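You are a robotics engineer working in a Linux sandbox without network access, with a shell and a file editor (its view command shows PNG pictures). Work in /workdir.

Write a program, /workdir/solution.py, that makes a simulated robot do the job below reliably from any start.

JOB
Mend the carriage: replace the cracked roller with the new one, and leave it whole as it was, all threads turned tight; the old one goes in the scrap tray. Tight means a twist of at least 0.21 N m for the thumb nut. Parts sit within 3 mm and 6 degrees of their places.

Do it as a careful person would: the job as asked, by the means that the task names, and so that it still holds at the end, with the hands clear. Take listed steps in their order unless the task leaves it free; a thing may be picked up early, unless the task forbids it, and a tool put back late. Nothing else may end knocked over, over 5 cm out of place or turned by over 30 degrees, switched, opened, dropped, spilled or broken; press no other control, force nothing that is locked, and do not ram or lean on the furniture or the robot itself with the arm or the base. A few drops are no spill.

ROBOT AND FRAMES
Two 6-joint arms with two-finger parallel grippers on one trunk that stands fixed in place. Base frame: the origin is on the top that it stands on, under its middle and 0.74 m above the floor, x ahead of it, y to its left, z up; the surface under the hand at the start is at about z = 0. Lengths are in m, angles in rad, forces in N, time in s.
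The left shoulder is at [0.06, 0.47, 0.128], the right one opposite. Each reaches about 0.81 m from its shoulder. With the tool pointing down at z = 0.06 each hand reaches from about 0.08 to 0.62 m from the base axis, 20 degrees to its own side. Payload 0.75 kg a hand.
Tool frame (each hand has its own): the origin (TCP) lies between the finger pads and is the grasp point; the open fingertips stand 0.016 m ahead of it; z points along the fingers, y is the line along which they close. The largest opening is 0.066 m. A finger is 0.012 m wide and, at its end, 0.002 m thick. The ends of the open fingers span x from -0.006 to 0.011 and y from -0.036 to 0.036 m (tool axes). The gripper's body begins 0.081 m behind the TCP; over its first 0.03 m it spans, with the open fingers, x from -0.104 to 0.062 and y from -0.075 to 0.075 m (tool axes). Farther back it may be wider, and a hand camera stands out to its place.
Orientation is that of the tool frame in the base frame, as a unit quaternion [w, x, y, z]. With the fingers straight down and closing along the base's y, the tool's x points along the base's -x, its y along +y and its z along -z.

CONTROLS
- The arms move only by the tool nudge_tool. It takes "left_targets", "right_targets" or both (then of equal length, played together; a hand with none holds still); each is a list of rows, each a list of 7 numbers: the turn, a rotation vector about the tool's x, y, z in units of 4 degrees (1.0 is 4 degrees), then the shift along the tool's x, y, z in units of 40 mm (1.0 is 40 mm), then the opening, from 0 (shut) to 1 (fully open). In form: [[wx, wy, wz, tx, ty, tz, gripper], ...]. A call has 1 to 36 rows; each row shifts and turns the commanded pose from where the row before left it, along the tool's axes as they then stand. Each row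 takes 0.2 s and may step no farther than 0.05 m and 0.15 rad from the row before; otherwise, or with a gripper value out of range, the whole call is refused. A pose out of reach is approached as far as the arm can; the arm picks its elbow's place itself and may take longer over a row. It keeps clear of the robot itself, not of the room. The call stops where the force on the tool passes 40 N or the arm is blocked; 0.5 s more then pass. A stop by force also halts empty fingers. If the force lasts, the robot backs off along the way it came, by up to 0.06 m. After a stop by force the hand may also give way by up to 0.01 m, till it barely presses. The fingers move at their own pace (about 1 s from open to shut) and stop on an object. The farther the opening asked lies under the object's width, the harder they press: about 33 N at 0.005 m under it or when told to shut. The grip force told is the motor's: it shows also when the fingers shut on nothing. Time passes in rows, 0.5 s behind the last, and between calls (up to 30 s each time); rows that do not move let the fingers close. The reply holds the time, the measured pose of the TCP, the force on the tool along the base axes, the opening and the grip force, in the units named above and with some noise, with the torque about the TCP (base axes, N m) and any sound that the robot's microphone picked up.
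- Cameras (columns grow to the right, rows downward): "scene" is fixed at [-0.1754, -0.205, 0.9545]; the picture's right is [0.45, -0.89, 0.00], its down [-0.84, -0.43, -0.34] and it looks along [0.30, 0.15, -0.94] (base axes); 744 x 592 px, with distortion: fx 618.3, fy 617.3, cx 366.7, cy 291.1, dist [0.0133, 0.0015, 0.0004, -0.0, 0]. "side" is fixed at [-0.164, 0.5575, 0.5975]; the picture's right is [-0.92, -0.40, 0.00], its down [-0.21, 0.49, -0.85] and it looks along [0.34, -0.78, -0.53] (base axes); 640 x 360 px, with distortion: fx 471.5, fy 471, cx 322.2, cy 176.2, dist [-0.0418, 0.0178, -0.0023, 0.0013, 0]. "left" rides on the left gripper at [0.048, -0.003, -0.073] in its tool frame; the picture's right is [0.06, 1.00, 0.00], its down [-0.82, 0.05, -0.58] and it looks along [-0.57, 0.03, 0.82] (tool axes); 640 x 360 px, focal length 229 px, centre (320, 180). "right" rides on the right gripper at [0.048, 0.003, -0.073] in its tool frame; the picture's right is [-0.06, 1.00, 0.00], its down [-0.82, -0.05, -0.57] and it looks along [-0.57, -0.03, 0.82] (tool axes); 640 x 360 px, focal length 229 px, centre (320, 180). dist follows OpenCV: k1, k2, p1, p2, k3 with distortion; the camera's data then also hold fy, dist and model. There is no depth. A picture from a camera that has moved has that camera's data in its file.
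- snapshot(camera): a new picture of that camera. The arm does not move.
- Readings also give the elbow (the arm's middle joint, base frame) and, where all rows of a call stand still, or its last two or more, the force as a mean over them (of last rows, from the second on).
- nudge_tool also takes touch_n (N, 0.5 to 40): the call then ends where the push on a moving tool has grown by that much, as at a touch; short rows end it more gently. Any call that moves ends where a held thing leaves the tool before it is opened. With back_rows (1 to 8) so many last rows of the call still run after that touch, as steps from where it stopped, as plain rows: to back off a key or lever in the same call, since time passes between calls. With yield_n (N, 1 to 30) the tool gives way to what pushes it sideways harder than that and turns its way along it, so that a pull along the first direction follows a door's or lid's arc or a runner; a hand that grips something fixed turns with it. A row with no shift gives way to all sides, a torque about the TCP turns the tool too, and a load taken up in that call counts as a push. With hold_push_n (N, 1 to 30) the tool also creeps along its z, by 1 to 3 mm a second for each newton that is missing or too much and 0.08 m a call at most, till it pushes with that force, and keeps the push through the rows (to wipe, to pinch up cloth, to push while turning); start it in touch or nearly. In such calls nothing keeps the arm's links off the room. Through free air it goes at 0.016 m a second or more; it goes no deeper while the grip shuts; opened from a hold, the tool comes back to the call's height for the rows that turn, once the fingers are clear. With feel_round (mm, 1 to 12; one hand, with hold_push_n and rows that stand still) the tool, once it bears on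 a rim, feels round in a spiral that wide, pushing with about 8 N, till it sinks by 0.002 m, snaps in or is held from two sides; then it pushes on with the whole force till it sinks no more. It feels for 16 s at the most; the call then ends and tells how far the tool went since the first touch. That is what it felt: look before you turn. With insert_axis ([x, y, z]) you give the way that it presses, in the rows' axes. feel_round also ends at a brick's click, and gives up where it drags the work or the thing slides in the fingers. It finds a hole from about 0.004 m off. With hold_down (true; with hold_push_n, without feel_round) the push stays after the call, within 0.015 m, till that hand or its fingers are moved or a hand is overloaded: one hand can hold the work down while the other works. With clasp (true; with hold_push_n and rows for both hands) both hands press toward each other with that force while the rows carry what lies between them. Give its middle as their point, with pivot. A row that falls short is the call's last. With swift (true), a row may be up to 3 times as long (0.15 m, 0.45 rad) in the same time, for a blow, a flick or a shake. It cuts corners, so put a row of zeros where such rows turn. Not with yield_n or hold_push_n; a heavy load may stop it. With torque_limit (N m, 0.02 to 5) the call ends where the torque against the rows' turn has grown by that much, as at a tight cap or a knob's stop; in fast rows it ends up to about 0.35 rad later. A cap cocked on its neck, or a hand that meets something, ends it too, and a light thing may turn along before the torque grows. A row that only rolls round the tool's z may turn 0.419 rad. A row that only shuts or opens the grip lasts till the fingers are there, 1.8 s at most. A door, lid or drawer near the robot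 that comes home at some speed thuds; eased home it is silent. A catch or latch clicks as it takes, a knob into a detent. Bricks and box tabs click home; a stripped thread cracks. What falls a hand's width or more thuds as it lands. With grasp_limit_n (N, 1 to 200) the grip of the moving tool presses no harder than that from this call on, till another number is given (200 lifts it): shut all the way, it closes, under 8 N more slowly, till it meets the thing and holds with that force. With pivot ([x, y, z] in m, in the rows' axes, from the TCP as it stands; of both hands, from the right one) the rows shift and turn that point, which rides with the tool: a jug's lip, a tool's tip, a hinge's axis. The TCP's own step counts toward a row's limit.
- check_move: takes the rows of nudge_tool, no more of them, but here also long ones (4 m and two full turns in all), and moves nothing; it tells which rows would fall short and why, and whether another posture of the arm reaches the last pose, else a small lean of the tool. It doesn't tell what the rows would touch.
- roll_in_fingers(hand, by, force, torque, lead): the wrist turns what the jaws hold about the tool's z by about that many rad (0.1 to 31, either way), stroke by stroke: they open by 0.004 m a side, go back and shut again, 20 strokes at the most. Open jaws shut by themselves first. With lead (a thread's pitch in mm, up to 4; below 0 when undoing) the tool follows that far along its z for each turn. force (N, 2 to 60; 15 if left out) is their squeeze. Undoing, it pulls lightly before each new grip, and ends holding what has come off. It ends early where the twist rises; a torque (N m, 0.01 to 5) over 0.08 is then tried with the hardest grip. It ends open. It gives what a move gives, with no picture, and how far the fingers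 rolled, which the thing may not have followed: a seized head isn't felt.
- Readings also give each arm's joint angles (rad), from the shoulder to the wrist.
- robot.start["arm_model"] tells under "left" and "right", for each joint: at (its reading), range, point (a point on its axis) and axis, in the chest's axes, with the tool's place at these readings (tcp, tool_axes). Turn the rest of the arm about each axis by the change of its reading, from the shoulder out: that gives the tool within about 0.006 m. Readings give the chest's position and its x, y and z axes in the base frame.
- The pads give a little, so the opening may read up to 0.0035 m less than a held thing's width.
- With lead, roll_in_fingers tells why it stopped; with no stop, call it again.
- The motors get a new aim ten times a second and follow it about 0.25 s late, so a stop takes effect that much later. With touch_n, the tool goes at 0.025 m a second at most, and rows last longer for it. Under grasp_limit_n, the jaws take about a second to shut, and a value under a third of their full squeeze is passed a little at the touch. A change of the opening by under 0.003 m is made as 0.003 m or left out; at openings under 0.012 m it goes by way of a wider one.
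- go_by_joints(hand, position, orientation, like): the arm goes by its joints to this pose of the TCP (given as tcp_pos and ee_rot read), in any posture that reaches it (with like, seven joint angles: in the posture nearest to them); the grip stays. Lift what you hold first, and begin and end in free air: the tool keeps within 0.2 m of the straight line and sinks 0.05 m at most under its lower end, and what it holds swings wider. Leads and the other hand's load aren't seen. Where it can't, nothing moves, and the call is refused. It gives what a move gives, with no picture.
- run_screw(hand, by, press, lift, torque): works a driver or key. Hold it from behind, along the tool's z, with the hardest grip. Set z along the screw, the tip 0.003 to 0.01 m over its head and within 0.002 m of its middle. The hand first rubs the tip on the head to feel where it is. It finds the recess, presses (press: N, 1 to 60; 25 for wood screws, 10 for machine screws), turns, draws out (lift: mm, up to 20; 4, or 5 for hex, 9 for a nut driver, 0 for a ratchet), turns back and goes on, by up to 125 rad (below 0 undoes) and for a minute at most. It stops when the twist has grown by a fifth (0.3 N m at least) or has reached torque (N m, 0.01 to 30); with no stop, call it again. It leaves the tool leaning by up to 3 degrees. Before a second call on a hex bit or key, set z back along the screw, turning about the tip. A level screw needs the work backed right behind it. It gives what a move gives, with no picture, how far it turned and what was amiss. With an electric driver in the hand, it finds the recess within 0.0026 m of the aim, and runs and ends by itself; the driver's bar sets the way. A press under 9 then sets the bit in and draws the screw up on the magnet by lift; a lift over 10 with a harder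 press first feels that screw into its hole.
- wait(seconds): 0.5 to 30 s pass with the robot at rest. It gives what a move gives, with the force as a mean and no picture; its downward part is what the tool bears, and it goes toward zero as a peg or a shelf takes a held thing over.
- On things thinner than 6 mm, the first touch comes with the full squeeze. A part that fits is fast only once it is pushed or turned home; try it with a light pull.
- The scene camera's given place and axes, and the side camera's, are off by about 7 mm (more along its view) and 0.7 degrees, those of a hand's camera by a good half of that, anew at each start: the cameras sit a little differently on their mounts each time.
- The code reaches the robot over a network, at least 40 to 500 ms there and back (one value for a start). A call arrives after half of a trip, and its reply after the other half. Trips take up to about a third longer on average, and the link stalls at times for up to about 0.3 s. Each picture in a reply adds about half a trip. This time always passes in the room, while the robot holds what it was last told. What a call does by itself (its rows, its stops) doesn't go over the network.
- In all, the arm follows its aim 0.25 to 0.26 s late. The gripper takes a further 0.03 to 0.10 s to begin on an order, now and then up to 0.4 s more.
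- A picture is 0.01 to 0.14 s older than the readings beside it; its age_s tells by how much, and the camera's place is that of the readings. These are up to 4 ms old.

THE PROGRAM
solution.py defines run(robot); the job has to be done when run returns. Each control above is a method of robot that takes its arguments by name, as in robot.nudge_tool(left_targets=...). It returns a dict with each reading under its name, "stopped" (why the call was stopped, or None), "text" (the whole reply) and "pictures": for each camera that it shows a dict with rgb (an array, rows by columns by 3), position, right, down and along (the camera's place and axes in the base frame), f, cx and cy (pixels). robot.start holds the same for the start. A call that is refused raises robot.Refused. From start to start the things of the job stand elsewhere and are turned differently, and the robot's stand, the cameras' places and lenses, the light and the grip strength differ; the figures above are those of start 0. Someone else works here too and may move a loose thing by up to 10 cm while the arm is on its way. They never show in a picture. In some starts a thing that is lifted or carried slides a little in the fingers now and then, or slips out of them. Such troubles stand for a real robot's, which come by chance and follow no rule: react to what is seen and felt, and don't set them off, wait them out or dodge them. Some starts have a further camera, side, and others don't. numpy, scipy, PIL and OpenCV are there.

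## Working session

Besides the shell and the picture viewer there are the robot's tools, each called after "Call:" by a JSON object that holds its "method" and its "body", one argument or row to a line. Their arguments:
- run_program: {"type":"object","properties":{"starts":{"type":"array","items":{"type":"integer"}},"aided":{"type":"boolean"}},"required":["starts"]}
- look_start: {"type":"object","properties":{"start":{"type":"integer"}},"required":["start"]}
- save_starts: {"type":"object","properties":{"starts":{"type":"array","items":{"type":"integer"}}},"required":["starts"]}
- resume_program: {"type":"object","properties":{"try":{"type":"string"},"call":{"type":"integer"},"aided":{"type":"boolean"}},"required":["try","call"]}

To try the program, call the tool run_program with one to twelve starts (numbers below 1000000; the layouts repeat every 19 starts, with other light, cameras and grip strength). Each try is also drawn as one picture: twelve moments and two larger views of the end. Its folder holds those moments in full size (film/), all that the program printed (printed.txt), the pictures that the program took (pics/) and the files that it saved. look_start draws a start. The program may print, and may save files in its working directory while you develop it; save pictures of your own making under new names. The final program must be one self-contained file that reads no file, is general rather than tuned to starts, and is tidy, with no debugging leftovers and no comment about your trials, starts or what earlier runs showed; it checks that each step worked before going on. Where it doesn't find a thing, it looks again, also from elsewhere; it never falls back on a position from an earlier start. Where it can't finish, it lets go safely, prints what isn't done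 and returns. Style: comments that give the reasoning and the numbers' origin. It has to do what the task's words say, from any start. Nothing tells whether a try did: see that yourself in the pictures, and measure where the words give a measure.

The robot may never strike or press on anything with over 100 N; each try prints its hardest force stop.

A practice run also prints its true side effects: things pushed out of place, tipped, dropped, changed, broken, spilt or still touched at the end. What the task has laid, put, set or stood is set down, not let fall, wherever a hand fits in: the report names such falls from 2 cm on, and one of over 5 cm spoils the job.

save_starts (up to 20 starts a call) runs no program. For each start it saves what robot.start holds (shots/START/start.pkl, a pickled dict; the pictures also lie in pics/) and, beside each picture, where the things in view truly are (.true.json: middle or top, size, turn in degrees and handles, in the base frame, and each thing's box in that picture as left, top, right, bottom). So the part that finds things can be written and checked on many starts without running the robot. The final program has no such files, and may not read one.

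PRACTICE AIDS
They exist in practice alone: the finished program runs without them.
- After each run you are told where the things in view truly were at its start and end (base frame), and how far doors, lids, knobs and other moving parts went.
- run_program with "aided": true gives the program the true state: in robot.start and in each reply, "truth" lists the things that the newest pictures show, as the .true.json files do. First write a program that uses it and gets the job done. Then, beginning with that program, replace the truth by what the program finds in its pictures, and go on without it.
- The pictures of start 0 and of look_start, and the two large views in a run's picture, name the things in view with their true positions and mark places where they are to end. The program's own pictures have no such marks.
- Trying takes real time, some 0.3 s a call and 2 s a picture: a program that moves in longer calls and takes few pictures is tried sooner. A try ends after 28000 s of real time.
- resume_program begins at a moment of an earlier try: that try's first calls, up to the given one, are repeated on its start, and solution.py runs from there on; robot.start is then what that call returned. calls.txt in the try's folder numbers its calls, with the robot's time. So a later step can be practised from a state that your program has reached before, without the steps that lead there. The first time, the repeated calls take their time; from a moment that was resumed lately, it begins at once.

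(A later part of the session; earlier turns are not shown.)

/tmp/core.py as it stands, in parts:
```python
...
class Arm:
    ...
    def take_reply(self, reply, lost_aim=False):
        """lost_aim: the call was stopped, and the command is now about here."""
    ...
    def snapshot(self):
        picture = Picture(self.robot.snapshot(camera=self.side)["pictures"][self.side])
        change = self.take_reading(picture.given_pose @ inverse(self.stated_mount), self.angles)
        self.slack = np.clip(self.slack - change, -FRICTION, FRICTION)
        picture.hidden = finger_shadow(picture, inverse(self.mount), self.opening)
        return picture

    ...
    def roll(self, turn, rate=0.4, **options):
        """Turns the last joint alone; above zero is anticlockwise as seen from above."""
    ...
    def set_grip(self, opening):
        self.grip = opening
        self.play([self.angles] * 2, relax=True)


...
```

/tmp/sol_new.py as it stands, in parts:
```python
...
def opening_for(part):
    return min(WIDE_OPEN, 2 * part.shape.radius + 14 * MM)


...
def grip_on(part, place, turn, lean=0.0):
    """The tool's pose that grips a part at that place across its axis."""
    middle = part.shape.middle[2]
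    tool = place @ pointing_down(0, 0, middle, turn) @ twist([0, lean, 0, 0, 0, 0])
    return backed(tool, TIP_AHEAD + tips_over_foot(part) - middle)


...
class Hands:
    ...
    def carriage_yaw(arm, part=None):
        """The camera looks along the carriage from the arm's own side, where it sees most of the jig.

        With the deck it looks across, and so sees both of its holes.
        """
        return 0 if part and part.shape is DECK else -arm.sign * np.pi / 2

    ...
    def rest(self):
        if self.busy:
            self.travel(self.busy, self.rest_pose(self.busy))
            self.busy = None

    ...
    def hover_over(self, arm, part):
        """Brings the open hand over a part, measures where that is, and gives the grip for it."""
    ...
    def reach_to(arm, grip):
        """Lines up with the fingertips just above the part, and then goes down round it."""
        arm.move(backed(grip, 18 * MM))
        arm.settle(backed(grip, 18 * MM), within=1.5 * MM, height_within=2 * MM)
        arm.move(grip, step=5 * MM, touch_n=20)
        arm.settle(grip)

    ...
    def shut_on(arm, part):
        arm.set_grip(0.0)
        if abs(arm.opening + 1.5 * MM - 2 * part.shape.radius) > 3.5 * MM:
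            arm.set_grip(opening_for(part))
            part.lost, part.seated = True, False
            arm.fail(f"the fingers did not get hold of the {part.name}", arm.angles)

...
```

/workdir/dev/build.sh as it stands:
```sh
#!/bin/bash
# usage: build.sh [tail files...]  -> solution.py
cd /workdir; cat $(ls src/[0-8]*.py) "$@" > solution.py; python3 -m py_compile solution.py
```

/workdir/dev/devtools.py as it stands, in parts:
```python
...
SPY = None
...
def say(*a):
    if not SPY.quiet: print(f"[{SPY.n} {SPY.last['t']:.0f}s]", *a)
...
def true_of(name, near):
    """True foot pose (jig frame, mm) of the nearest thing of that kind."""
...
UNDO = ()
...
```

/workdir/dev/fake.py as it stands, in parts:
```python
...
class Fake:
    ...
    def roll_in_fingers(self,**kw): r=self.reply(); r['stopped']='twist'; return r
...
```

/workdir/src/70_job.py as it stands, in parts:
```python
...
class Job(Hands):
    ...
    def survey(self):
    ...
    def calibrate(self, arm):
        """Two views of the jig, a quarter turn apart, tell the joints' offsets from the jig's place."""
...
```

```bash
cd /workdir && cat src/40_arm.py; grep -h "ROW" runs/026_start*/log.txt | cut -c1-220
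```

```text
# ---------------------------------------------------------------- one arm

JOINTS = [0, 1, 3, 4, 5, 6]  # the third of the seven readings is no joint on this arm
WAIST, SHOULDER, ELBOW, FOREARM, WRIST, ROLL = range(6)
# A joint rests until its command is this far from it (rad; measured by reversing small steps).
FRICTION = np.array([4.5, 11, 7.5, 2.5, 3, 4.5]) * 1e-3
# What the joint offsets don't explain of the true pose: 0.15 degrees and 0.5 mm, as measured.
LOCAL_SPREAD = np.diag(np.r_[[0.15 * DEG] * 3, [0.5 * MM] * 3] ** 2)


class Trouble(Exception):
    """A step that could not be done."""


class Mishap(Trouble):
    """A part got away or a move was stopped; the step can be begun anew."""


class Arm:
    """Moves one hand to true poses in the jig's frame.

    The readings are off by up to 6 degrees, mostly through a fixed offset in each joint. The
    state holds these six offsets, the jig's place in the base frame (x, y, z, yaw) and a small
    local remainder (six numbers). Every picture of the jig improves it, as in a Kalman filter.
    """

    def __init__(self, robot, side):
        self.robot, self.side, self.sign = robot, side, 1 if side == "left" else -1
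        model, chest = robot.start["arm_model"][side], np.array(robot.start["chest position"])
        self.model_angles = np.array(model["at"])[JOINTS]
        self.limits = np.array(model["range"])[JOINTS]
        self.points = np.array(model["point"])[JOINTS] + chest
        self.axes = np.array(model["axis"])[JOINTS]
        self.axes /= np.linalg.norm(self.axes, axis=1, keepdims=True)
        self.model_tool = pose(nearest_rotation(np.transpose(model["tool_axes"])), model["tcp"] + chest)
        self.state = np.zeros(16)
        self.spread = np.diag(np.r_[np.array([2, 0.6, 1, 3, 3, 2]) * DEG, 18 * MM, 18 * MM, 3 * MM, 1.5 * DEG,
                                    np.zeros(6)] ** 2)
        self.spread[10:, 10:] = LOCAL_SPREAD
        self.grip, self.load = WIDE_OPEN, None
        self.failures = []  # true poses to which it did not get, or that were of no use
        self.angles = self.model_angles
        self.take_reply(robot.start, lost_aim=True)
        # The camera's place in the tool's frame, as stated and as it truly is.
        self.stated_mount = inverse(self.forward(self.angles)) @ Picture(robot.start["pictures"][side]).given_pose
        self.mount = self.stated_mount

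    # ---- kinematics

    def links(self, angles):
        """How the base and each of the six links have moved from the model's posture."""
        turns = Rotation.from_rotvec(self.axes * (angles - self.model_angles)[:, None]).as_matrix()
        links = [np.eye(4)]
        for turn, point in zip(turns, self.points):
            links.append(links[-1] @ pose(turn, point - turn @ point))
        return np.array(links)

    def forward(self, angles):
        return self.links(angles)[-1] @ self.model_tool

    def backward(self, target, angles):
        """Newton's method for the joint angles near those given; None where the pose is out of reach."""
        for _ in range(20):
            links = self.links(angles)
            tool = links[-1] @ self.model_tool
            error = untwist(pose(target[:3, :3] @ tool[:3, :3].T, (target - tool)[:3, 3]))
            if abs(error).max() < 1e-6:
                return angles
            axes, points = (np.einsum("nij,nj->ni", links[:-1, :3, :3], at) for at in (self.axes, self.points))
            slope = np.c_[axes, np.cross(axes, tool[:3, 3] - points - links[:-1, :3, 3])].T
            step = np.linalg.lstsq(slope, error, rcond=1e-3)[0]
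            angles = angles + step * min(1, 0.5 / abs(step).max())
        return None

    def true_pose(self, angles, state=None):
        state = self.state if state is None else state
        return inverse(upright(*state[6:10])) @ self.forward(angles + state[:6]) @ twist(state[10:])

    def true_backward(self, target, angles):
        offsets = self.state[:6]
        angles = self.backward(upright(*self.state[6:10]) @ target @ inverse(twist(self.state[10:])), angles + offsets)
        return None if angles is None else angles - offsets

    def is_sound(self, angles, margin):
        """Whether a posture keeps off the joints' ends, a straight elbow or wrist, and the mast.

        A `margin` of 1 leaves room for corrections. The forearm meets the mast when its middle
        line comes within 37 mm of the base frame's z axis.
        """
        if angles is None:
            return False
        links, spare = self.links(angles), margin * np.array([0.2, 0.1, 0.3, 1.8, 0.1, 0.2])
        forearm = np.linspace(*(apply(links[joint], self.points[joint]) for joint in (ELBOW, WRIST)), 12)
        return ((angles > self.limits[:, 0] + spare).all() and (angles < self.limits[:, 1] - spare).all()
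                and angles[WRIST] > 0.25 + 0.2 * margin and np.hypot(*forearm.T[:2]).min() > (45 + 20 * margin) * MM)

    def angles_for(self, target, margin=1.0):
        """Joint angles with the elbow up that give a true pose, or None."""
        toward = apply(upright(*self.state[6:10]), target[:3, 3]) - self.points[WAIST]
        if np.hypot(*toward[:2]) > 0.7:
            return None
        waist = -self.sign * np.arctan2(toward[1], toward[0])
        roll = wrapped(waist + self.sign * (yaw_of(target) + self.state[9]))
        angles = self.true_backward(target, np.array([waist, 0.2, 1.6, 0, 1.35, roll]))
        return angles if self.is_sound(angles, margin) else None

    @property
    def tool(self):
        return self.true_pose(self.angles)

    @property
    def camera(self):
        return self.tool @ self.mount

    # ---- readings

    def take_reading(self, read_pose, guess):
        before = self.angles
        angles = self.backward(read_pose, guess)
        self.angles = guess if angles is None else angles
        # The local remainder belongs to one posture and fades as the joints turn.
        keep = np.exp(-np.linalg.norm(self.angles - before) / 0.4)
        self.state[10:] *= keep
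        self.spread[10:] *= keep
        self.spread[:, 10:] *= keep
        self.spread[10:, 10:] += (1 - keep ** 2) * LOCAL_SPREAD
        return self.angles - before

    def take_reply(self, reply, lost_aim=False):
        """lost_aim: the call was stopped, and the command is now about here."""
        w, x, y, z = reply[self.side + "_ee_rot"]
        read_pose = pose(Rotation.from_quat([x, y, z, w]).as_matrix(), reply[self.side + "_tcp_pos"])
        change = self.take_reading(read_pose, np.array(reply[self.side + "_joint angles"])[JOINTS])
        self.opening = reply[self.side + "_opening"]
        self.force, self.torque = np.array(reply[self.side + "_contact_force"]), np.array(reply[self.side + "_torque"])
        if lost_aim:
            self.aim, self.slack = self.angles.copy(), np.zeros(6)
        return change

    def feel_load(self):
        """The opening reads up to 3.5 mm under a held part's width; less, and the part is gone."""
        if self.load and self.opening < 2 * self.load.shape.radius - 6 * MM:
            part = self.release()
            part.lost = True
            raise Mishap(f"the {part.name} slipped out of the fingers")

    def release(self):
        part, self.load = self.load, None
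        part.pose, part.holder = part.where(), None
        return part

    def snapshot(self):
        picture = Picture(self.robot.snapshot(camera=self.side)["pictures"][self.side])
        change = self.take_reading(picture.given_pose @ inverse(self.stated_mount), self.angles)
        self.slack = np.clip(self.slack - change, -FRICTION, FRICTION)
        picture.hidden = finger_shadow(picture, inverse(self.mount), self.opening)
        return picture

    def calibrate_mount(self, picture):
        """Finds where the camera truly sits from the outline of the open fingers."""
        def to_camera(state):
            return inverse(self.stated_mount @ twist(state))

        # The fingers are the darkest third of the picture's lower half.
        side = 2 * ramp(picture.light - np.percentile(picture.light[200:], 30), 0.55, 0.2) - 1
        edge = finger_edges(WIDE_OPEN)
        shifts = grid([0], [0], [0], *[np.linspace(-12, 12, 17)] * 2, np.linspace(-24, 24, 17))
        start = best_start(picture, to_camera, edge, side, shifts * MM, 4)
        spread = np.diag(np.r_[[0.2 * DEG] * 3, 4 * MM, 4 * MM, 8 * MM] ** 2)
        fit = Fit(picture, lambda state: [to_camera(state)], lambda *_: [(0, edge, side)], spread, (12, 6, 3, 2), start)
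        if fit.share > 0.45:
            self.mount = inverse(to_camera(fit.state))
            picture.hidden = finger_shadow(picture, inverse(self.mount), self.opening)
        return fit.share > 0.45

    # ---- moves

    def play(self, path, relax=False, **options):
        """Sends the joints along a path of angles, each with the lead that its friction needs.

        A joint that keeps its lead creeps on by up to 4 mm when shaken; `relax` takes the leads off.
        """
        rows, aim, slack, angles = [], self.aim, self.slack, self.angles
        for goal in path:
            turning = abs(goal - angles) > 1e-3
            lead = np.where(turning, np.sign(goal - angles) * FRICTION, 0 if relax else slack)
            new_aim = aim + np.where(turning, goal - angles, 0) + lead - slack
            step = untwist(inverse(self.forward(aim)) @ self.forward(new_aim))
            rows.append([*step[:3] / (4 * DEG), *step[3:] / 0.04, self.grip / WIDE_OPEN])
            aim, slack, angles = new_aim, lead, np.where(turning, goal, angles)
        reply = self.robot.nudge_tool(**{self.side + "_targets": np.array(rows).tolist()}, **options)
        stopped = reply["stopped"] or next((key for key in reply if "out of reach" in key), None)
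        change = self.take_reply(reply, lost_aim=bool(stopped))
        if not stopped:
            left_over = np.clip(self.slack + (aim - self.aim) - change, -FRICTION, FRICTION)
            self.slack = np.where((abs(change) > 3e-3) & (change * slack > 0), slack, left_over)
            self.aim = aim
        self.feel_load()
        if stopped:
            self.fail(f"the {self.side} arm was stopped: {stopped}", path[-1])

    def fail(self, reason, angles):
        self.failures.append(self.true_pose(angles))
        raise Mishap(reason)

    def turning(self, start, goal, step):
        """Postures from start to goal, without the start, in even steps that each fit into a row."""
        change = untwist(inverse(self.forward(start)) @ self.forward(goal))
        turn, shift = np.linalg.norm(change.reshape(2, 3), axis=1)
        if shift < 1.1 * step and turn < 0.105 and abs(goal - start).max() < 0.25:
            return [goal]
        middle = (start + goal) / 2
        return self.turning(start, middle, step) + self.turning(middle, goal, step)

    def line(self, start, angles, target, step):
        """Poses along a straight line, at most `step` and 0.1 rad apart, without the start."""
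        yaws = [yaw_of(tool) for tool in (start, target)]
        leans = [untwist(inverse(pointing_down(0, 0, 0, yaw)) @ tool)[:3] for yaw, tool in zip(yaws, (start, target))]
        turn, goal = wrapped(yaws[1] - yaws[0]), self.angles_for(target, 0.2)
        if goal is not None:  # the last joint decides which way round, which may be the long way
            by_joints = self.sign * ((goal - angles)[ROLL] - (goal - angles)[WAIST])
            turn = by_joints + wrapped(turn - by_joints)
        shift, lean = target[:3, 3] - start[:3, 3], leans[1] - leans[0]
        count = int(max(np.linalg.norm(shift) / step, (abs(turn) + np.linalg.norm(lean)) / 0.1)) + 1
        return [pointing_down(*start[:3, 3] + shift * share, yaws[0] + turn * share)
                @ twist(np.r_[leans[0] + lean * share, 0, 0, 0]) for share in np.arange(1, count + 1) / count]

    def path_through(self, targets, step):
        """Postures from the present one along straight lines through true poses.

        Where the arm cannot follow a line, its joints turn evenly to where it can again.
        """
        path, here = [self.angles], self.tool
        for target in targets:
            for tool in self.line(here, path[-1], target, step):
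                angles = self.true_backward(tool, path[-1])
                if not self.is_sound(angles, 0.2):
                    angles = self.angles_for(tool, 0.2)
                if angles is not None:
                    path += self.turning(path[-1], angles, step)
            here = target
        if angles is None:
            raise Mishap(f"the {self.side} arm cannot reach {np.round(here[:3, 3], 3)}")
        return path

    def move(self, *targets, step=25 * MM, **options):
        """Straight lines through true poses; `step` is the length of a row (0.2 s)."""
        path = self.path_through(targets, step)
        # Short last rows let the joints creep up to the goal and not swing past it.
        path = path[1:-1] + [path[-2] + (path[-1] - path[-2]) * share for share in (0.6, 0.9, 1)]
        for first in range(0, len(path), 36):
            self.play(path[first:first + 36], **options)

    def roll(self, turn, rate=0.4, **options):
        """Turns the last joint alone; above zero is anticlockwise as seen from above."""
        count = int(abs(turn) / rate) + 1
        rows = [[0, 0, -turn / count / (4 * DEG), 0, 0, 0, self.grip / WIDE_OPEN]] * count
        reply = self.robot.nudge_tool(**{self.side + "_targets": rows}, **options)
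        self.aim[ROLL] += self.sign * turn
        self.slack[ROLL] += self.sign * turn
        change = self.take_reply(reply, lost_aim=bool(reply["stopped"]))
        if not reply["stopped"]:
            self.slack = np.clip(self.slack - change, -FRICTION, FRICTION)
        return reply

    def settle(self, target, point=(0, 0, 0), within=1.0 * MM, height_within=1.2 * MM, yaw_within=2 * DEG):
        """Brings a point that rides with the tool to where the target pose has it.

        The big joints stick and then jump by a millimetre or two, so the last bit is done with
        the wrist's joints, which have a short lever, and the shoulder, which mostly lifts.
        """
        def error(angles):
            tool = self.true_pose(angles)
            turn = untwist(pose(target[:3, :3] @ tool[:3, :3].T))[:3]
            return np.r_[turn, apply(target, point) - apply(tool, point)]

        for patience in np.linspace(1, 1.7, 8):
            off = error(self.angles) / patience
            level, high, turned = np.hypot(*off[3:5]), abs(off[5]) > height_within, abs(off[2]) > yaw_within
            off *= patience
            if level > 3 * MM or np.hypot(*off[:2]) > 1.2 * DEG:
                joints, wanted = list(range(6)), list(range(6))
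            elif level > within or high or turned:
                joints = [FOREARM, WRIST] + [SHOULDER] * int(high) + [ROLL] * int(turned)
                wanted = [3, 4] + [5] * int(high) + [2] * int(turned)
            else:
                return True
            goal = self.angles.copy()
            goal[joints] -= np.linalg.solve(derivative(error, goal)[np.ix_(wanted, joints)], off[wanted])
            if not self.is_sound(goal, 0.1):
                break
            if np.linalg.norm(self.force) > 20:  # friction alone reads up to 15 N
                self.fail(f"the {self.side} hand bears on something", goal)
            self.play((self.turning(self.angles, goal, 9 * MM) + [goal])[:36])
        return False

        self.grip = opening
        self.play([self.angles] * 2, relax=True)


[62 85s] ROW undo 0.0
[62 85s] ROW wrist   2.4   5.4   8.3  11.0  13.9  16.9  20.0  22.4  25.5  28.4  31.2  34.1  37.0  39.6
[62 85s] ROW nut     3.0   5.0   8.0  11.0  14.0  17.0  20.0  22.0  25.0  28.0  31.0  34.0  37.0  40.0
[62 85s] ROW T     -0.13 -0.13 -0.10 -0.08 -0.09 -0.07 -0.06 -0.07 -0.07 -0.05 -0.10 -0.07 -0.05 -0.04
[62 85s] ROW Tmean -0.08 -0.05 -0.05 -0.07 -0.05 -0.05 -0.01 -0.05 -0.05 -0.05 -0.05 -0.06 -0.03 -0.04
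[62 85s] ROW open   27.0  27.0  27.0  27.0  27.0  27.0  27.0  27.0  27.0  27.0  27.0  27.0  27.0  27.0
[127 154s] ROW tighten 40.0
[127 154s] ROW wrist  -2.4  -5.4  -8.1 -11.1 -13.7 -16.9 -19.6 -22.5 -25.1 -27.7 -30.9 -33.7 -36.6 -39.3 -42.4 -45.3 -48.2 -50.6 -53.8 -56.7
[127 154s] ROW nut    -2.0  -5.0  -8.0 -11.0 -14.0 -17.0 -19.0 -22.0 -24.0 -26.0 -29.0 -32.0 -35.0 -37.0 -40.0 -43.0 -45.0 -48.0 -50.0 -52.0
[127 154s] ROW T      0.04  0.04  0.07  0.08  0.09  0.04  0.08  0.08  0.11  0.09  0.10  0.15  0.07  0.07  0.18  0.17  0.10  0.16  0.25  0.12
[127 154s] ROW Tmean  0.06  0.07  0.03  0.04  0.06  0.03  0.06  0.02  0.05  0.07  0.03  0.08  0.06  0.07  0.04  0.07  0.13  0.10  0.08  0.13
[127 154s] ROW open   26.4  26.4  26.4  26.4  26.4  26.4  26.4  26.4  26.4  26.4  26.4  26.4  26.4  26.4  26.4  26.4  26.4  26.4  26.4  26.1
[193 223s] ROW tighten more -11.0
[193 223s] ROW wrist  -2.3  -5.2  -7.9 -10.9 -13.7 -16.5 -19.6 -22.4 -25.2 -28.1 -30.9 -33.7 -36.7 -39.5 -42.5 -45.5 -48.0 -51.2 -54.0 -56.8
[193 223s] ROW nut    -3.0  -6.0  -9.0 -11.0 -14.0 -17.0 -20.0 -23.0 -26.0 -28.0 -29.0 -30.0 -31.0 -33.0 -33.0 -33.0 -34.0 -34.0 -34.0 -34.0
[193 223s] ROW T      0.06  0.39  0.09  0.11  0.15  0.23  0.16  0.09  0.16  0.54  0.46  0.46  0.44  0.39  0.34  0.32  0.14  0.23  0.18  0.13
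[193 223s] ROW Tmean  0.09  0.13  0.10  0.10  0.12  0.10  0.10  0.10  0.21  0.16  0.13  0.20  0.15  0.18  0.12  0.14  0.20  0.12  0.10  0.10
[193 223s] ROW open   26.4  26.4  26.4  26.4  26.4  26.4  26.4  26.4  26.4  26.4  26.7  26.7  26.7  27.0  27.0  27.0  27.0  26.7  26.7  26.4
[262 297s] ROW undo -45.0
[262 297s] ROW wrist   2.6   5.3   8.4  11.4  14.3  17.0  20.1  22.9  25.4  28.4  31.3  34.1  37.2  39.9  42.9  45.8  48.8  51.4  54.5  57.4
[262 297s] ROW nut     1.0   3.0   5.0   6.0   9.0  12.0  15.0  16.0  19.0  22.0  24.0  27.0  30.0  33.0  36.0  39.0  42.0  45.0  48.0  51.0
[262 297s] ROW T     -0.36 -0.24 -0.41 -0.51 -0.36 -0.29 -0.32 -0.48 -0.34 -0.34 -0.35 -0.12 -0.21 -0.24 -0.26 -0.07 -0.18 -0.10 -0.06 -0.14
[262 297s] ROW Tmean -0.16 -0.13 -0.12 -0.14 -0.15 -0.10 -0.10 -0.10 -0.18 -0.12 -0.09 -0.10 -0.09 -0.14 -0.10 -0.09 -0.10 -0.05 -0.06 -0.05
[262 297s] ROW open   26.1  26.1  26.1  26.4  26.4  26.4  26.4  26.4  26.4  26.4  26.4  26.4  26.4  26.4  26.4  26.4  26.4  26.4  26.4  26.4
[301 341s] ROW undo more 6.0
[301 341s] ROW wrist   2.5   5.2   8.8  10.9  13.8  16.9  19.4  22.5  25.8  28.3
[301 341s] ROW nut     2.0   5.0   9.0  11.0  14.0  17.0  20.0  23.0  26.0  28.0
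[301 341s] ROW T     -0.12 -0.10 -0.12 -0.10 -0.10 -0.06 -0.07 -0.04 -0.05 -0.06
[301 341s] ROW Tmean -0.10 -0.11 -0.02 -0.06 -0.06 -0.09 -0.08 -0.04 -0.05 -0.05
[301 341s] ROW open   26.7  26.7  26.7  26.7  26.7  26.7  26.7  26.7  26.7  26.7
[59 91s] ROW undo 0.0
[59 91s] ROW wrist   2.3   5.1   8.1  10.8  13.9  17.1  19.8  22.3  25.2  27.9  30.7  33.6  36.6  39.5
[59 91s] ROW nut     2.0   5.0   8.0  11.0  14.0  17.0  20.0  22.0  25.0  28.0  31.0  33.0  37.0  39.0
[59 91s] ROW T     -0.14 -0.15 -0.13 -0.14 -0.16 -0.13 -0.06 -0.10 -0.10 -0.11 -0.10 -0.08 -0.08 -0.10
[59 91s] ROW Tmean -0.07 -0.07 -0.03 -0.08 -0.08 -0.03 -0.03 -0.07 -0.07 -0.09 -0.10 -0.06 -0.03 -0.05
[59 91s] ROW open   26.9  26.9  26.9  26.9  26.9  26.9  26.9  26.9  26.9  26.9  26.9  26.9  26.9  26.9
[125 170s] ROW tighten 39.0
[125 170s] ROW wrist  -2.5  -4.8  -8.5 -10.6 -13.5 -16.1 -19.6 -22.3 -25.0 -28.6 -30.6 -33.7 -36.5 -39.3 -42.1 -45.1 -48.1 -51.3 -53.6 -56.7
[125 170s] ROW nut    -2.0  -4.0  -8.0 -10.0 -13.0 -15.0 -19.0 -21.0 -24.0 -26.0 -28.0 -31.0 -34.0 -37.0 -39.0 -42.0 -45.0 -48.0 -50.0 -53.0
[125 170s] ROW T      0.02  0.06  0.06  0.11  0.06  0.08  0.08  0.08  0.08  0.04  0.05  0.07  0.08  0.06  0.09  0.15  0.09  0.11  0.12  0.13
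[125 170s] ROW Tmean  0.05  0.08 -0.04  0.06  0.05  0.04  0.01  0.08  0.08 -0.02  0.07  0.08  0.10  0.10  0.08  0.06  0.05 -0.02  0.08  0.04
[125 170s] ROW open   26.5  26.5  26.5  26.5  26.5  26.5  26.5  26.5  26.5  26.2  26.2  26.2  26.2  26.2  26.2  26.2  26.2  26.2  26.2  26.2
[194 255s] ROW tighten more -14.0
[194 255s] ROW wrist  -2.2  -5.1  -7.9 -11.0 -14.1 -16.5 -19.7 -22.2 -25.2 -27.8 -30.7 -33.5 -36.2 -39.6 -42.1 -45.2 -47.8 -51.1 -53.3 -56.6
[194 255s] ROW nut    -3.0  -5.0  -8.0 -11.0 -14.0 -16.0 -19.0 -20.0 -21.0 -22.0 -23.0 -23.0 -23.0 -23.0 -25.0 -26.0 -26.0 -28.0 -29.0 -30.0
[194 255s] ROW T      0.09  0.21  0.31  0.18  0.31  0.41  0.40  0.53  0.36  0.55  0.50  0.47  0.44  0.27  0.43  0.33  0.34  0.33  0.36  0.40
[194 255s] ROW Tmean  0.10  0.13  0.13  0.11  0.19  0.18  0.13  0.33  0.17  0.34  0.30  0.33  0.31  0.23  0.24  0.20  0.14  0.16  0.24  0.20
[194 255s] ROW open   26.2  26.2  26.2  26.2  26.2  26.2  26.2  26.2  26.5  26.5  26.7  26.7  26.9  26.5  26.5  26.2  26.0  25.8  25.8  25.8
[261 336s] ROW undo -44.0
[261 336s] ROW wrist   2.4   4.9   8.2  11.0  13.4  16.7  19.3  22.3  25.2  28.0  30.9  33.6  36.7  39.3  42.6  45.3  47.9  51.0  53.4  56.8
[261 336s] ROW nut     1.0   2.0   5.0   6.0   8.0  11.0  14.0  17.0  18.0  21.0  24.0  27.0  30.0  33.0  36.0  39.0  42.0  45.0  47.0  51.0
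[261 336s] ROW T     -0.34 -0.44 -0.39 -0.49 -0.50 -0.11 -0.15 -0.17 -0.14 -0.15 -0.17 -0.07 -0.13 -0.07 -0.08 -0.07 -0.10 -0.10 -0.04 -0.10
[261 336s] ROW Tmean -0.12 -0.13 -0.10 -0.09 -0.19 -0.08 -0.12 -0.08 -0.08 -0.08 -0.05 -0.11 -0.07 -0.08 -0.06 -0.09 -0.08 -0.04 -0.08 -0.06
[261 336s] ROW open   26.2  26.2  26.2  26.2  26.2  26.2  26.2  26.2  26.5  26.5  26.5  26.2  26.2  26.2  26.2  26.2  26.2  26.2  26.2  26.2
[300 385s] ROW undo more 6.0
[300 385s] ROW wrist   2.6   5.5   8.3  10.8  14.3  17.1  19.4  22.6  25.1  28.6
[300 385s] ROW nut     3.0   6.0   9.0  11.0  15.0  17.0  20.0  23.0  26.0  29.0
[300 385s] ROW T     -0.07 -0.04 -0.07 -0.09 -0.03 -0.06 -0.10 -0.06 -0.12 -0.02
[300 385s] ROW Tmean -0.03 -0.03 -0.02 -0.06 -0.03 -0.03 -0.07 -0.05 -0.08 -0.07
[300 385s] ROW open   26.9  26.9  26.9  26.9  26.9  26.9  26.9  26.9  26.9  26.9
[62 74s] ROW undo 0.0
[62 74s] ROW wrist   2.4   5.1   8.2  11.4  14.0  16.9  19.7  22.8  25.3  28.4  31.4  34.1  36.7  39.7
[62 74s] ROW nut     3.0   5.0   8.0  11.0  14.0  17.0  20.0  23.0  25.0  28.0  31.0  34.0  37.0  40.0
[62 74s] ROW T     -0.11 -0.07 -0.11 -0.06 -0.12 -0.08 -0.14 -0.07 -0.09 -0.05 -0.07 -0.07 -0.08 -0.07
[62 74s] ROW Tmean -0.04 -0.02 -0.06 -0.09 -0.08 -0.06 -0.04 -0.06 -0.05 -0.05 -0.07 -0.06 -0.09 -0.07
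[62 74s] ROW open   26.9  26.9  26.9  26.9  26.9  26.9  26.9  26.9  26.9  26.9  26.9  26.9  26.9  26.9
[133 134s] ROW tighten 40.0
[133 134s] ROW wrist  -2.5  -5.3  -8.0 -10.7 -13.5 -16.6 -19.9 -22.3 -25.4 -28.5 -31.3 -33.6 -36.7 -39.4 -42.2 -45.3 -48.0 -50.7 -53.7 -56.3
[133 134s] ROW nut    -3.0  -5.0  -8.0 -10.0 -13.0 -16.0 -19.0 -21.0 -24.0 -27.0 -30.0 -32.0 -35.0 -38.0 -40.0 -43.0 -46.0 -47.0 -50.0 -53.0
[133 134s] ROW T      0.05  0.07  0.06  0.04  0.06  0.09  0.08  0.10  0.11  0.05  0.08  0.11  0.10  0.11  0.19  0.07  0.11  0.23  0.24  0.19
[133 134s] ROW Tmean  0.04  0.03  0.10  0.07  0.08  0.07  0.03  0.02  0.06  0.05  0.06  0.05  0.07  0.10  0.03  0.05  0.07  0.13  0.15  0.14
[133 134s] ROW open   26.6  26.6  26.6  26.6  26.6  26.6  26.2  26.2  26.2  26.2  26.2  26.2  26.2  26.2  26.2  26.2  26.2  26.2  26.2  26.2
[199 189s] ROW tighten more -13.0
[199 189s] ROW wrist  -2.4  -5.1  -8.0 -10.9 -13.7 -16.6 -19.5 -22.4 -24.9 -27.9 -30.7 -33.2 -36.3 -39.4 -42.3 -45.1 -47.8 -50.6 -53.9 -56.4
[199 189s] ROW nut    -2.0  -5.0  -8.0 -10.0 -12.0 -14.0 -17.0 -20.0 -22.0 -23.0 -23.0 -24.0 -24.0 -24.0 -27.0 -29.0 -29.0 -30.0 -30.0 -31.0
[199 189s] ROW T      0.40  0.42  0.49  0.47  0.50  0.51  0.10  0.45  0.47  0.53  0.52  0.48  0.40  0.32  0.36  0.43  0.28  0.32  0.34  0.40
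[199 189s] ROW Tmean  0.19  0.23  0.24  0.26  0.31  0.29  0.07  0.31  0.28  0.41  0.34  0.32  0.30  0.19  0.11  0.26  0.24  0.15  0.28  0.25
[199 189s] ROW open   26.2  26.2  26.2  26.2  26.2  26.2  26.2  26.2  26.2  26.2  26.6  26.6  26.9  26.6  26.2  26.2  26.2  25.9  25.9  25.9
[267 246s] ROW undo -44.0
[267 246s] ROW wrist   2.3   5.1   7.8  10.4  14.1  16.9  19.5  22.3  25.6  28.5  30.7  34.0  37.4  40.0  42.7  45.7  48.3  51.0  54.2  56.8
[267 246s] ROW nut     1.0   1.0   4.0   4.0   8.0  11.0  13.0  16.0  19.0  22.0  25.0  28.0  31.0  34.0  37.0  40.0  43.0  45.0  48.0  51.0
[267 246s] ROW T     -0.39 -0.51 -0.53 -0.58 -0.40 -0.17 -0.29 -0.52 -0.21 -0.09 -0.43 -0.11 -0.11 -0.26 -0.22 -0.05 -0.10 -0.08 -0.10 -0.13
[267 246s] ROW Tmean -0.27 -0.32 -0.31 -0.32 -0.13 -0.10 -0.16 -0.28 -0.05 -0.07 -0.25 -0.10 -0.01 -0.05 -0.08 -0.06 -0.10 -0.06 -0.06 -0.06
[267 246s] ROW open   26.2  26.2  26.2  26.2  26.2  26.2  26.2  26.2  26.2  26.2  26.2  26.2  26.2  26.2  26.2  26.2  26.2  26.2  26.2  26.2
[304 280s] ROW undo more 7.0
[304 280s] ROW wrist   2.8   5.9   8.6  11.6  14.4  17.2  20.0  22.8  25.8  28.8
[304 280s] ROW nut     3.0   6.0   9.0  12.0  15.0  17.0  20.0  23.0  26.0  29.0
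[304 280s] ROW T     -0.13 -0.04 -0.05 -0.03 -0.03 -0.08 -0.04 -0.10 -0.04 -0.01
[304 280s] ROW Tmean -0.05 -0.04 -0.04 -0.08 -0.09 -0.08 -0.08 -0.06 -0.06  0.00
[304 280s] ROW open   26.6  26.6  26.6  26.6  26.6  26.6  26.6  26.6  26.6  26.6
```

```bash
cd /workdir && grep -h "stroke" runs/02[45]_start*/log.txt | awk '{print $4,$5,$6}' | tr -d '[]' | awk '{printf "%.1f %.1f\n",$1,$2}' | sort | uniq -c | sort -k2,2n | tail -25
cat > /tmp/exp2.py <<'EOF'
DROP_CHANCE = 0.0; UNDO = ()
def nut_yaw(arm):
    SPY.snapshot(camera=arm.side); t = true_of('nut', arm.tool); return float(t.split()[-1])
def series(arm, label, step, n):
    y0 = nut_yaw(arm); rows = []
    for _ in range(n):
        arm.roll(step); rows.append(arm.torque[2])
    say('ROW', label, y0, '->', nut_yaw(arm), ' '.join(f'{v:5.2f}' for v in rows))
def main(spy):
    JOB.survey(); arm = JOB.arms[-1]; nut = JOB.bench.nuts[-1]; JOB.calibrate(arm)
    def grab():
        arm.set_grip(opening_for(nut)); JOB.reach_to(arm, grip_on(nut, nut.seat, JOB.carriage_yaw(arm))); JOB.shut_on(arm, nut)
    JOB.hover_over(arm, nut); grab()
    series(arm, 'undo', 0.05, 20)
    for tq in (0.21, 0.3):
        grab(); y0 = nut_yaw(arm)
        r = SPY.roll_in_fingers(hand=arm.side, by=3.0, force=15, torque=tq, lead=1); arm.take_reply(r, lost_aim=True)
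        say('ROW rif', tq, y0, '->', nut_yaw(arm), [l for l in r['text'].splitlines() if 'roll' in l or 'twist' in l or 'stop' in l])
    for k in range(4):
        grab(); series(arm, 'tighten', -0.05, 20)
    grab(); series(arm, 'undo', 0.05, 20)
    grab(); series(arm, 'undo', 0.05, 20)
    arm.set_grip(opening_for(nut)); JOB.rest()
EOF
dev/build.sh dev/devtools.py /tmp/exp2.py
```

```text
      2 -2.4 0.9
      2 -2.4 1.0
      3 -2.4 0.4
    122 -2.4 2.4
     10 -2.3 2.4
      1 -0.8 2.4
      2 -0.7 2.4
      3 -0.6 2.4
```

Call:
{"method": "run_program", "body": {
  "starts": [224,226,228,229,231,233],
  "aided": true
}}

```text
start 224: the program ran to its end; ended at 328 s after 231 calls; force stops 0; side effects: none; picture: runs/027_start224/film.png
truly, at the start (base frame, m): roller middle [0.166, 0.0, 0.026], turned -90.0 degrees; roller middle [0.214, 0.0, 0.026], turned -90.0 degrees; roller middle [0.016, -0.139, 0.008], turned 154.0 degrees; roller middle [0.214, -0.08, 0.026], turned -90.0 degrees; cup deck middle [0.19, -0.04, 0.044], turned -90.0 degrees; rubber buffer middle [0.19, 0.03, 0.05], turned -90.0 degrees; rubber buffer middle [0.19, -0.11, 0.05], turned -90.0 degrees; thumb nut middle [0.19, 0.03, 0.065], turned -90.0 degrees; thumb nut middle [0.19, -0.11, 0.065], turned -90.0 degrees; cracked roller middle [0.166, -0.08, 0.026], turned -90.0 degrees; w scrap top [0.061, -0.267, 0.004], turned 84.0 degrees; leaflet middle [0.416, -0.024, 0.133], turned -90.0 degrees; scrap tray middle [0.061, -0.267, 0.013], turned 84.0 degrees
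truly, at the end (base frame, m): roller middle [0.166, 0.0, 0.026], turned -89.0 degrees; roller middle [0.213, 0.001, 0.026], turned -89.0 degrees; roller middle [0.016, -0.139, 0.008], turned 154.0 degrees; roller middle [0.214, -0.079, 0.026], turned -90.0 degrees; cup deck middle [0.19, -0.04, 0.044], turned -90.0 degrees; rubber buffer middle [0.19, 0.03, 0.05], turned -90.0 degrees; rubber buffer middle [0.19, -0.11, 0.05], turned -90.0 degrees; thumb nut middle [0.19, 0.03, 0.065], turned -90.0 degrees; thumb nut middle [0.19, -0.11, 0.065], turned 176.0 degrees; cracked roller middle [0.166, -0.08, 0.026], turned -90.0 degrees; w scrap top [0.061, -0.267, 0.004], turned 84.0 degrees; scrap tray middle [0.061, -0.267, 0.013], turned 84.0 degrees; carriage chassis middle [0.19, -0.04, 0.035], turned -90.0 degrees; leaflet middle [0.416, -0.024, 0.133], turned -90.0 degrees
DONE call 231 sim 328.0 real 1108 cpu 7

start 226: the program ran to its end; ended at 368 s after 235 calls; force stops 0; side effects: none; picture: runs/027_start226/film.png
truly, at the start (base frame, m): roller middle [0.116, 0.0, 0.026], turned -90.0 degrees; roller middle [0.164, 0.0, 0.026], turned -90.0 degrees; roller middle [0.111, -0.251, 0.008], turned -39.0 degrees; roller middle [0.164, -0.08, 0.026], turned -90.0 degrees; cup deck middle [0.14, -0.04, 0.044], turned -90.0 degrees; rubber buffer middle [0.14, 0.03, 0.05], turned -90.0 degrees; rubber buffer middle [0.14, -0.11, 0.05], turned -90.0 degrees; thumb nut middle [0.14, 0.03, 0.065], turned -90.0 degrees; thumb nut middle [0.14, -0.11, 0.065], turned -90.0 degrees; cracked roller middle [0.116, -0.08, 0.026], turned -90.0 degrees; w scrap top [0.243, -0.29, 0.004], turned -113.0 degrees; scrap tray middle [0.243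, -0.29, 0.013], turned -113.0 degrees; leaflet middle [0.417, 0.077, 0.133], turned -85.0 degrees
truly, at the end (base frame, m): roller middle [0.115, 0.0, 0.026], turned -90.0 degrees; roller middle [0.163, 0.0, 0.026], turned -90.0 degrees; roller middle [0.111, -0.251, 0.008], turned -39.0 degrees; roller middle [0.164, -0.079, 0.026], turned -90.0 degrees; cup deck middle [0.139, -0.04, 0.044], turned -90.0 degrees; rubber buffer middle [0.14, 0.03, 0.05], turned -90.0 degrees; rubber buffer middle [0.139, -0.109, 0.05], turned -90.0 degrees; thumb nut middle [0.139, 0.031, 0.065], turned -90.0 degrees; thumb nut middle [0.139, -0.11, 0.065], turned -153.0 degrees; cracked roller middle [0.116, -0.08, 0.026], turned -90.0 degrees; w scrap top [0.243, -0.29, 0.004], turned -113.0 degrees; scrap tray middle [0.243, -0.29, 0.013], turned -113.0 degrees; leaflet middle [0.417, 0.077, 0.133], turned -85.0 degrees; carriage chassis middle [0.139, -0.039, 0.035], turned -90.0 degrees; green measure body middle [0.23, -0.825, 0.048], turned -102.0 degrees
DONE call 235 sim 367.9 real 1182 cpu 8

start 228: the program ran to its end; ended at 296 s after 237 calls; force stops 0; side effects: none; picture: runs/027_start228/film.png
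truly, at the start (base frame, m): roller middle [0.166, 0.1, 0.026], turned -90.0 degrees; roller middle [0.214, 0.1, 0.026], turned -90.0 degrees; roller middle [0.13, -0.077, 0.008], turned -24.0 degrees; roller middle [0.214, 0.02, 0.026], turned -90.0 degrees; cup deck middle [0.19, 0.06, 0.044], turned -90.0 degrees; rubber buffer middle [0.19, 0.13, 0.05], turned -90.0 degrees; rubber buffer middle [0.19, -0.01, 0.05], turned -90.0 degrees; thumb nut middle [0.19, 0.13, 0.065], turned -90.0 degrees; thumb nut middle [0.19, -0.01, 0.065], turned -90.0 degrees; cracked roller middle [0.166, 0.02, 0.026], turned -90.0 degrees; w scrap top [0.105, -0.311, 0.004], turned -115.0 degrees; leaflet middle [0.416, 0.025, 0.133], turned -94.0 degrees; carriage chassis middle [0.19, 0.06, 0.035], turned -90.0 degrees; scrap tray middle [0.105, -0.311, 0.013], turned -115.0 degrees
truly, at the end (base frame, m): roller middle [0.165, 0.101, 0.026], turned -90.0 degrees; roller middle [0.213, 0.101, 0.026], turned -90.0 degrees; roller middle [0.13, -0.077, 0.008], turned -24.0 degrees; roller middle [0.213, 0.021, 0.026], turned -90.0 degrees; cup deck middle [0.19, 0.06, 0.044], turned -90.0 degrees; rubber buffer middle [0.19, 0.13, 0.05], turned -90.0 degrees; rubber buffer middle [0.19, -0.01, 0.05], turned -90.0 degrees; thumb nut middle [0.19, 0.13, 0.065], turned -90.0 degrees; thumb nut middle [0.19, -0.01, 0.065], turned -148.0 degrees; cracked roller middle [0.166, 0.021, 0.026], turned -90.0 degrees; w scrap top [0.105, -0.311, 0.004], turned -115.0 degrees; scrap tray middle [0.105, -0.311, 0.013], turned -115.0 degrees; green measure body middle [0.28, -0.725, 0.048], turned -102.0 degrees; carriage chassis middle [0.19, 0.06, 0.035], turned -90.0 degrees; red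 measure body middle [0.28, -0.815, 0.042], turned -82.0 degrees
DONE call 237 sim 296.2 real 903 cpu 7

start 229: the program ran to its end; ended at 311 s after 243 calls; force stops 0; side effects: none; picture: runs/027_start229/film.png
truly, at the start (base frame, m): roller middle [0.166, 0.1, 0.026], turned -90.0 degrees; roller middle [0.214, 0.1, 0.026], turned -90.0 degrees; roller middle [0.252, -0.097, 0.008], turned -123.0 degrees; roller middle [0.214, 0.02, 0.026], turned -90.0 degrees; cup deck middle [0.19, 0.06, 0.044], turned -90.0 degrees; rubber buffer middle [0.19, 0.13, 0.05], turned -90.0 degrees; rubber buffer middle [0.19, -0.01, 0.05], turned -90.0 degrees; thumb nut middle [0.19, 0.13, 0.065], turned -90.0 degrees; thumb nut middle [0.19, -0.01, 0.065], turned -90.0 degrees; cracked roller middle [0.166, 0.02, 0.026], turned -90.0 degrees; w scrap top [0.288, -0.245, 0.004], turned -67.0 degrees; leaflet middle [0.46, 0.122, 0.133], turned -74.0 degrees; carriage chassis middle [0.19, 0.06, 0.035], turned -90.0 degrees; scrap tray middle [0.288, -0.245, 0.013], turned -67.0 degrees
truly, at the end (base frame, m): roller middle [0.165, 0.1, 0.026], turned -90.0 degrees; roller middle [0.213, 0.1, 0.026], turned -90.0 degrees; roller middle [0.252, -0.097, 0.008], turned -123.0 degrees; roller middle [0.213, 0.021, 0.026], turned -90.0 degrees; cup deck middle [0.189, 0.061, 0.044], turned -90.0 degrees; rubber buffer middle [0.189, 0.131, 0.05], turned -90.0 degrees; rubber buffer middle [0.19, -0.009, 0.05], turned -90.0 degrees; thumb nut middle [0.189, 0.131, 0.065], turned -90.0 degrees; thumb nut middle [0.19, -0.009, 0.065], turned -165.0 degrees; cracked roller middle [0.166, 0.021, 0.026], turned -90.0 degrees; w scrap top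 [0.288, -0.245, 0.004], turned -67.0 degrees; scrap tray middle [0.288, -0.245, 0.013], turned -67.0 degrees; green measure body middle [0.28, -0.725, 0.048], turned -102.0 degrees; leaflet middle [0.46, 0.122, 0.133], turned -74.0 degrees; short sight glass middle [0.155, -0.76, 0.018], turned 90.0 degrees; carriage chassis middle [0.189, 0.061, 0.035], turned -90.0 degrees
DONE call 243 sim 311.0 real 986 cpu 7

start 231: the program ran to its end; ended at 269 s after 229 calls; force stops 0; side effects: none; picture: runs/027_start231/film.png
truly, at the start (base frame, m): roller middle [0.166, 0.1, 0.026], turned -90.0 degrees; roller middle [0.214, 0.1, 0.026], turned -90.0 degrees; roller middle [0.082, 0.03, 0.008], turned 119.0 degrees; roller middle [0.214, 0.02, 0.026], turned -90.0 degrees; cup deck middle [0.19, 0.06, 0.044], turned -90.0 degrees; rubber buffer middle [0.19, 0.13, 0.05], turned -90.0 degrees; rubber buffer middle [0.19, -0.01, 0.05], turned -90.0 degrees; thumb nut middle [0.19, 0.13, 0.065], turned -90.0 degrees; thumb nut middle [0.19, -0.01, 0.065], turned -90.0 degrees; cracked roller middle [0.166, 0.02, 0.026], turned -90.0 degrees; w scrap top [0.119, -0.182, 0.004], turned 141.0 degrees; leaflet middle [0.435, 0.177, 0.133], turned -103.0 degrees; carriage chassis middle [0.19, 0.06, 0.035], turned -90.0 degrees; scrap tray middle [0.119, -0.182, 0.013], turned 141.0 degrees
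truly, at the end (base frame, m): roller middle [0.165, 0.101, 0.026], turned -90.0 degrees; roller middle [0.213, 0.101, 0.026], turned -90.0 degrees; roller middle [0.082, 0.03, 0.008], turned 119.0 degrees; roller middle [0.214, 0.021, 0.026], turned -90.0 degrees; cup deck middle [0.189, 0.061, 0.044], turned -90.0 degrees; rubber buffer middle [0.189, 0.131, 0.05], turned -90.0 degrees; rubber buffer middle [0.19, -0.009, 0.05], turned -90.0 degrees; thumb nut middle [0.189, 0.131, 0.065], turned -90.0 degrees; thumb nut middle [0.19, -0.009, 0.065], turned -168.0 degrees; cracked roller middle [0.165, 0.021, 0.026], turned -90.0 degrees; w scrap top [0.119, -0.182, 0.004], turned 141.0 degrees; leaflet middle [0.435, 0.177, 0.133], turned -103.0 degrees; scrap tray middle [0.119, -0.182, 0.013], turned 141.0 degrees; carriage chassis middle [0.189, 0.061, 0.035], turned -90.0 degrees
DONE call 229 sim 269.1 real 901 cpu 7

start 233: the program ran to its end; ended at 294 s after 236 calls; force stops 0; side effects: none; picture: runs/027_start233/film.png
truly, at the start (base frame, m): roller middle [0.166, 0.05, 0.026], turned -90.0 degrees; roller middle [0.214, 0.05, 0.026], turned -90.0 degrees; roller middle [0.173, -0.246, 0.008], turned -166.0 degrees; roller middle [0.214, -0.03, 0.026], turned -90.0 degrees; cup deck middle [0.19, 0.01, 0.044], turned -90.0 degrees; rubber buffer middle [0.19, 0.08, 0.05], turned -90.0 degrees; rubber buffer middle [0.19, -0.06, 0.05], turned -90.0 degrees; thumb nut middle [0.19, 0.08, 0.065], turned -90.0 degrees; thumb nut middle [0.19, -0.06, 0.065], turned -90.0 degrees; cracked roller middle [0.166, -0.03, 0.026], turned -90.0 degrees; w scrap top [0.256, -0.372, 0.004], turned -90.0 degrees; scrap tray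 middle [0.256, -0.372, 0.013], turned -90.0 degrees; leaflet middle [0.389, -0.004, 0.133], turned -79.0 degrees
truly, at the end (base frame, m): roller middle [0.166, 0.05, 0.026], turned -90.0 degrees; roller middle [0.214, 0.05, 0.026], turned -90.0 degrees; roller middle [0.173, -0.246, 0.008], turned -166.0 degrees; roller middle [0.214, -0.03, 0.026], turned -90.0 degrees; cup deck middle [0.19, 0.01, 0.044], turned -90.0 degrees; rubber buffer middle [0.19, 0.08, 0.05], turned -90.0 degrees; rubber buffer middle [0.19, -0.06, 0.05], turned -90.0 degrees; thumb nut middle [0.19, 0.08, 0.065], turned -90.0 degrees; thumb nut middle [0.19, -0.06, 0.065], turned 177.0 degrees; cracked roller middle [0.166, -0.03, 0.026], turned -90.0 degrees; w scrap top [0.256, -0.372, 0.004], turned -90.0 degrees; scrap tray middle [0.256, -0.372, 0.013], turned -90.0 degrees; green measure body middle [0.28, -0.775, 0.048], turned -102.0 degrees; short sight glass middle [0.155, -0.81, 0.018], turned 90.0 degrees
DONE call 236 sim 294.2 real 973 cpu 7
```

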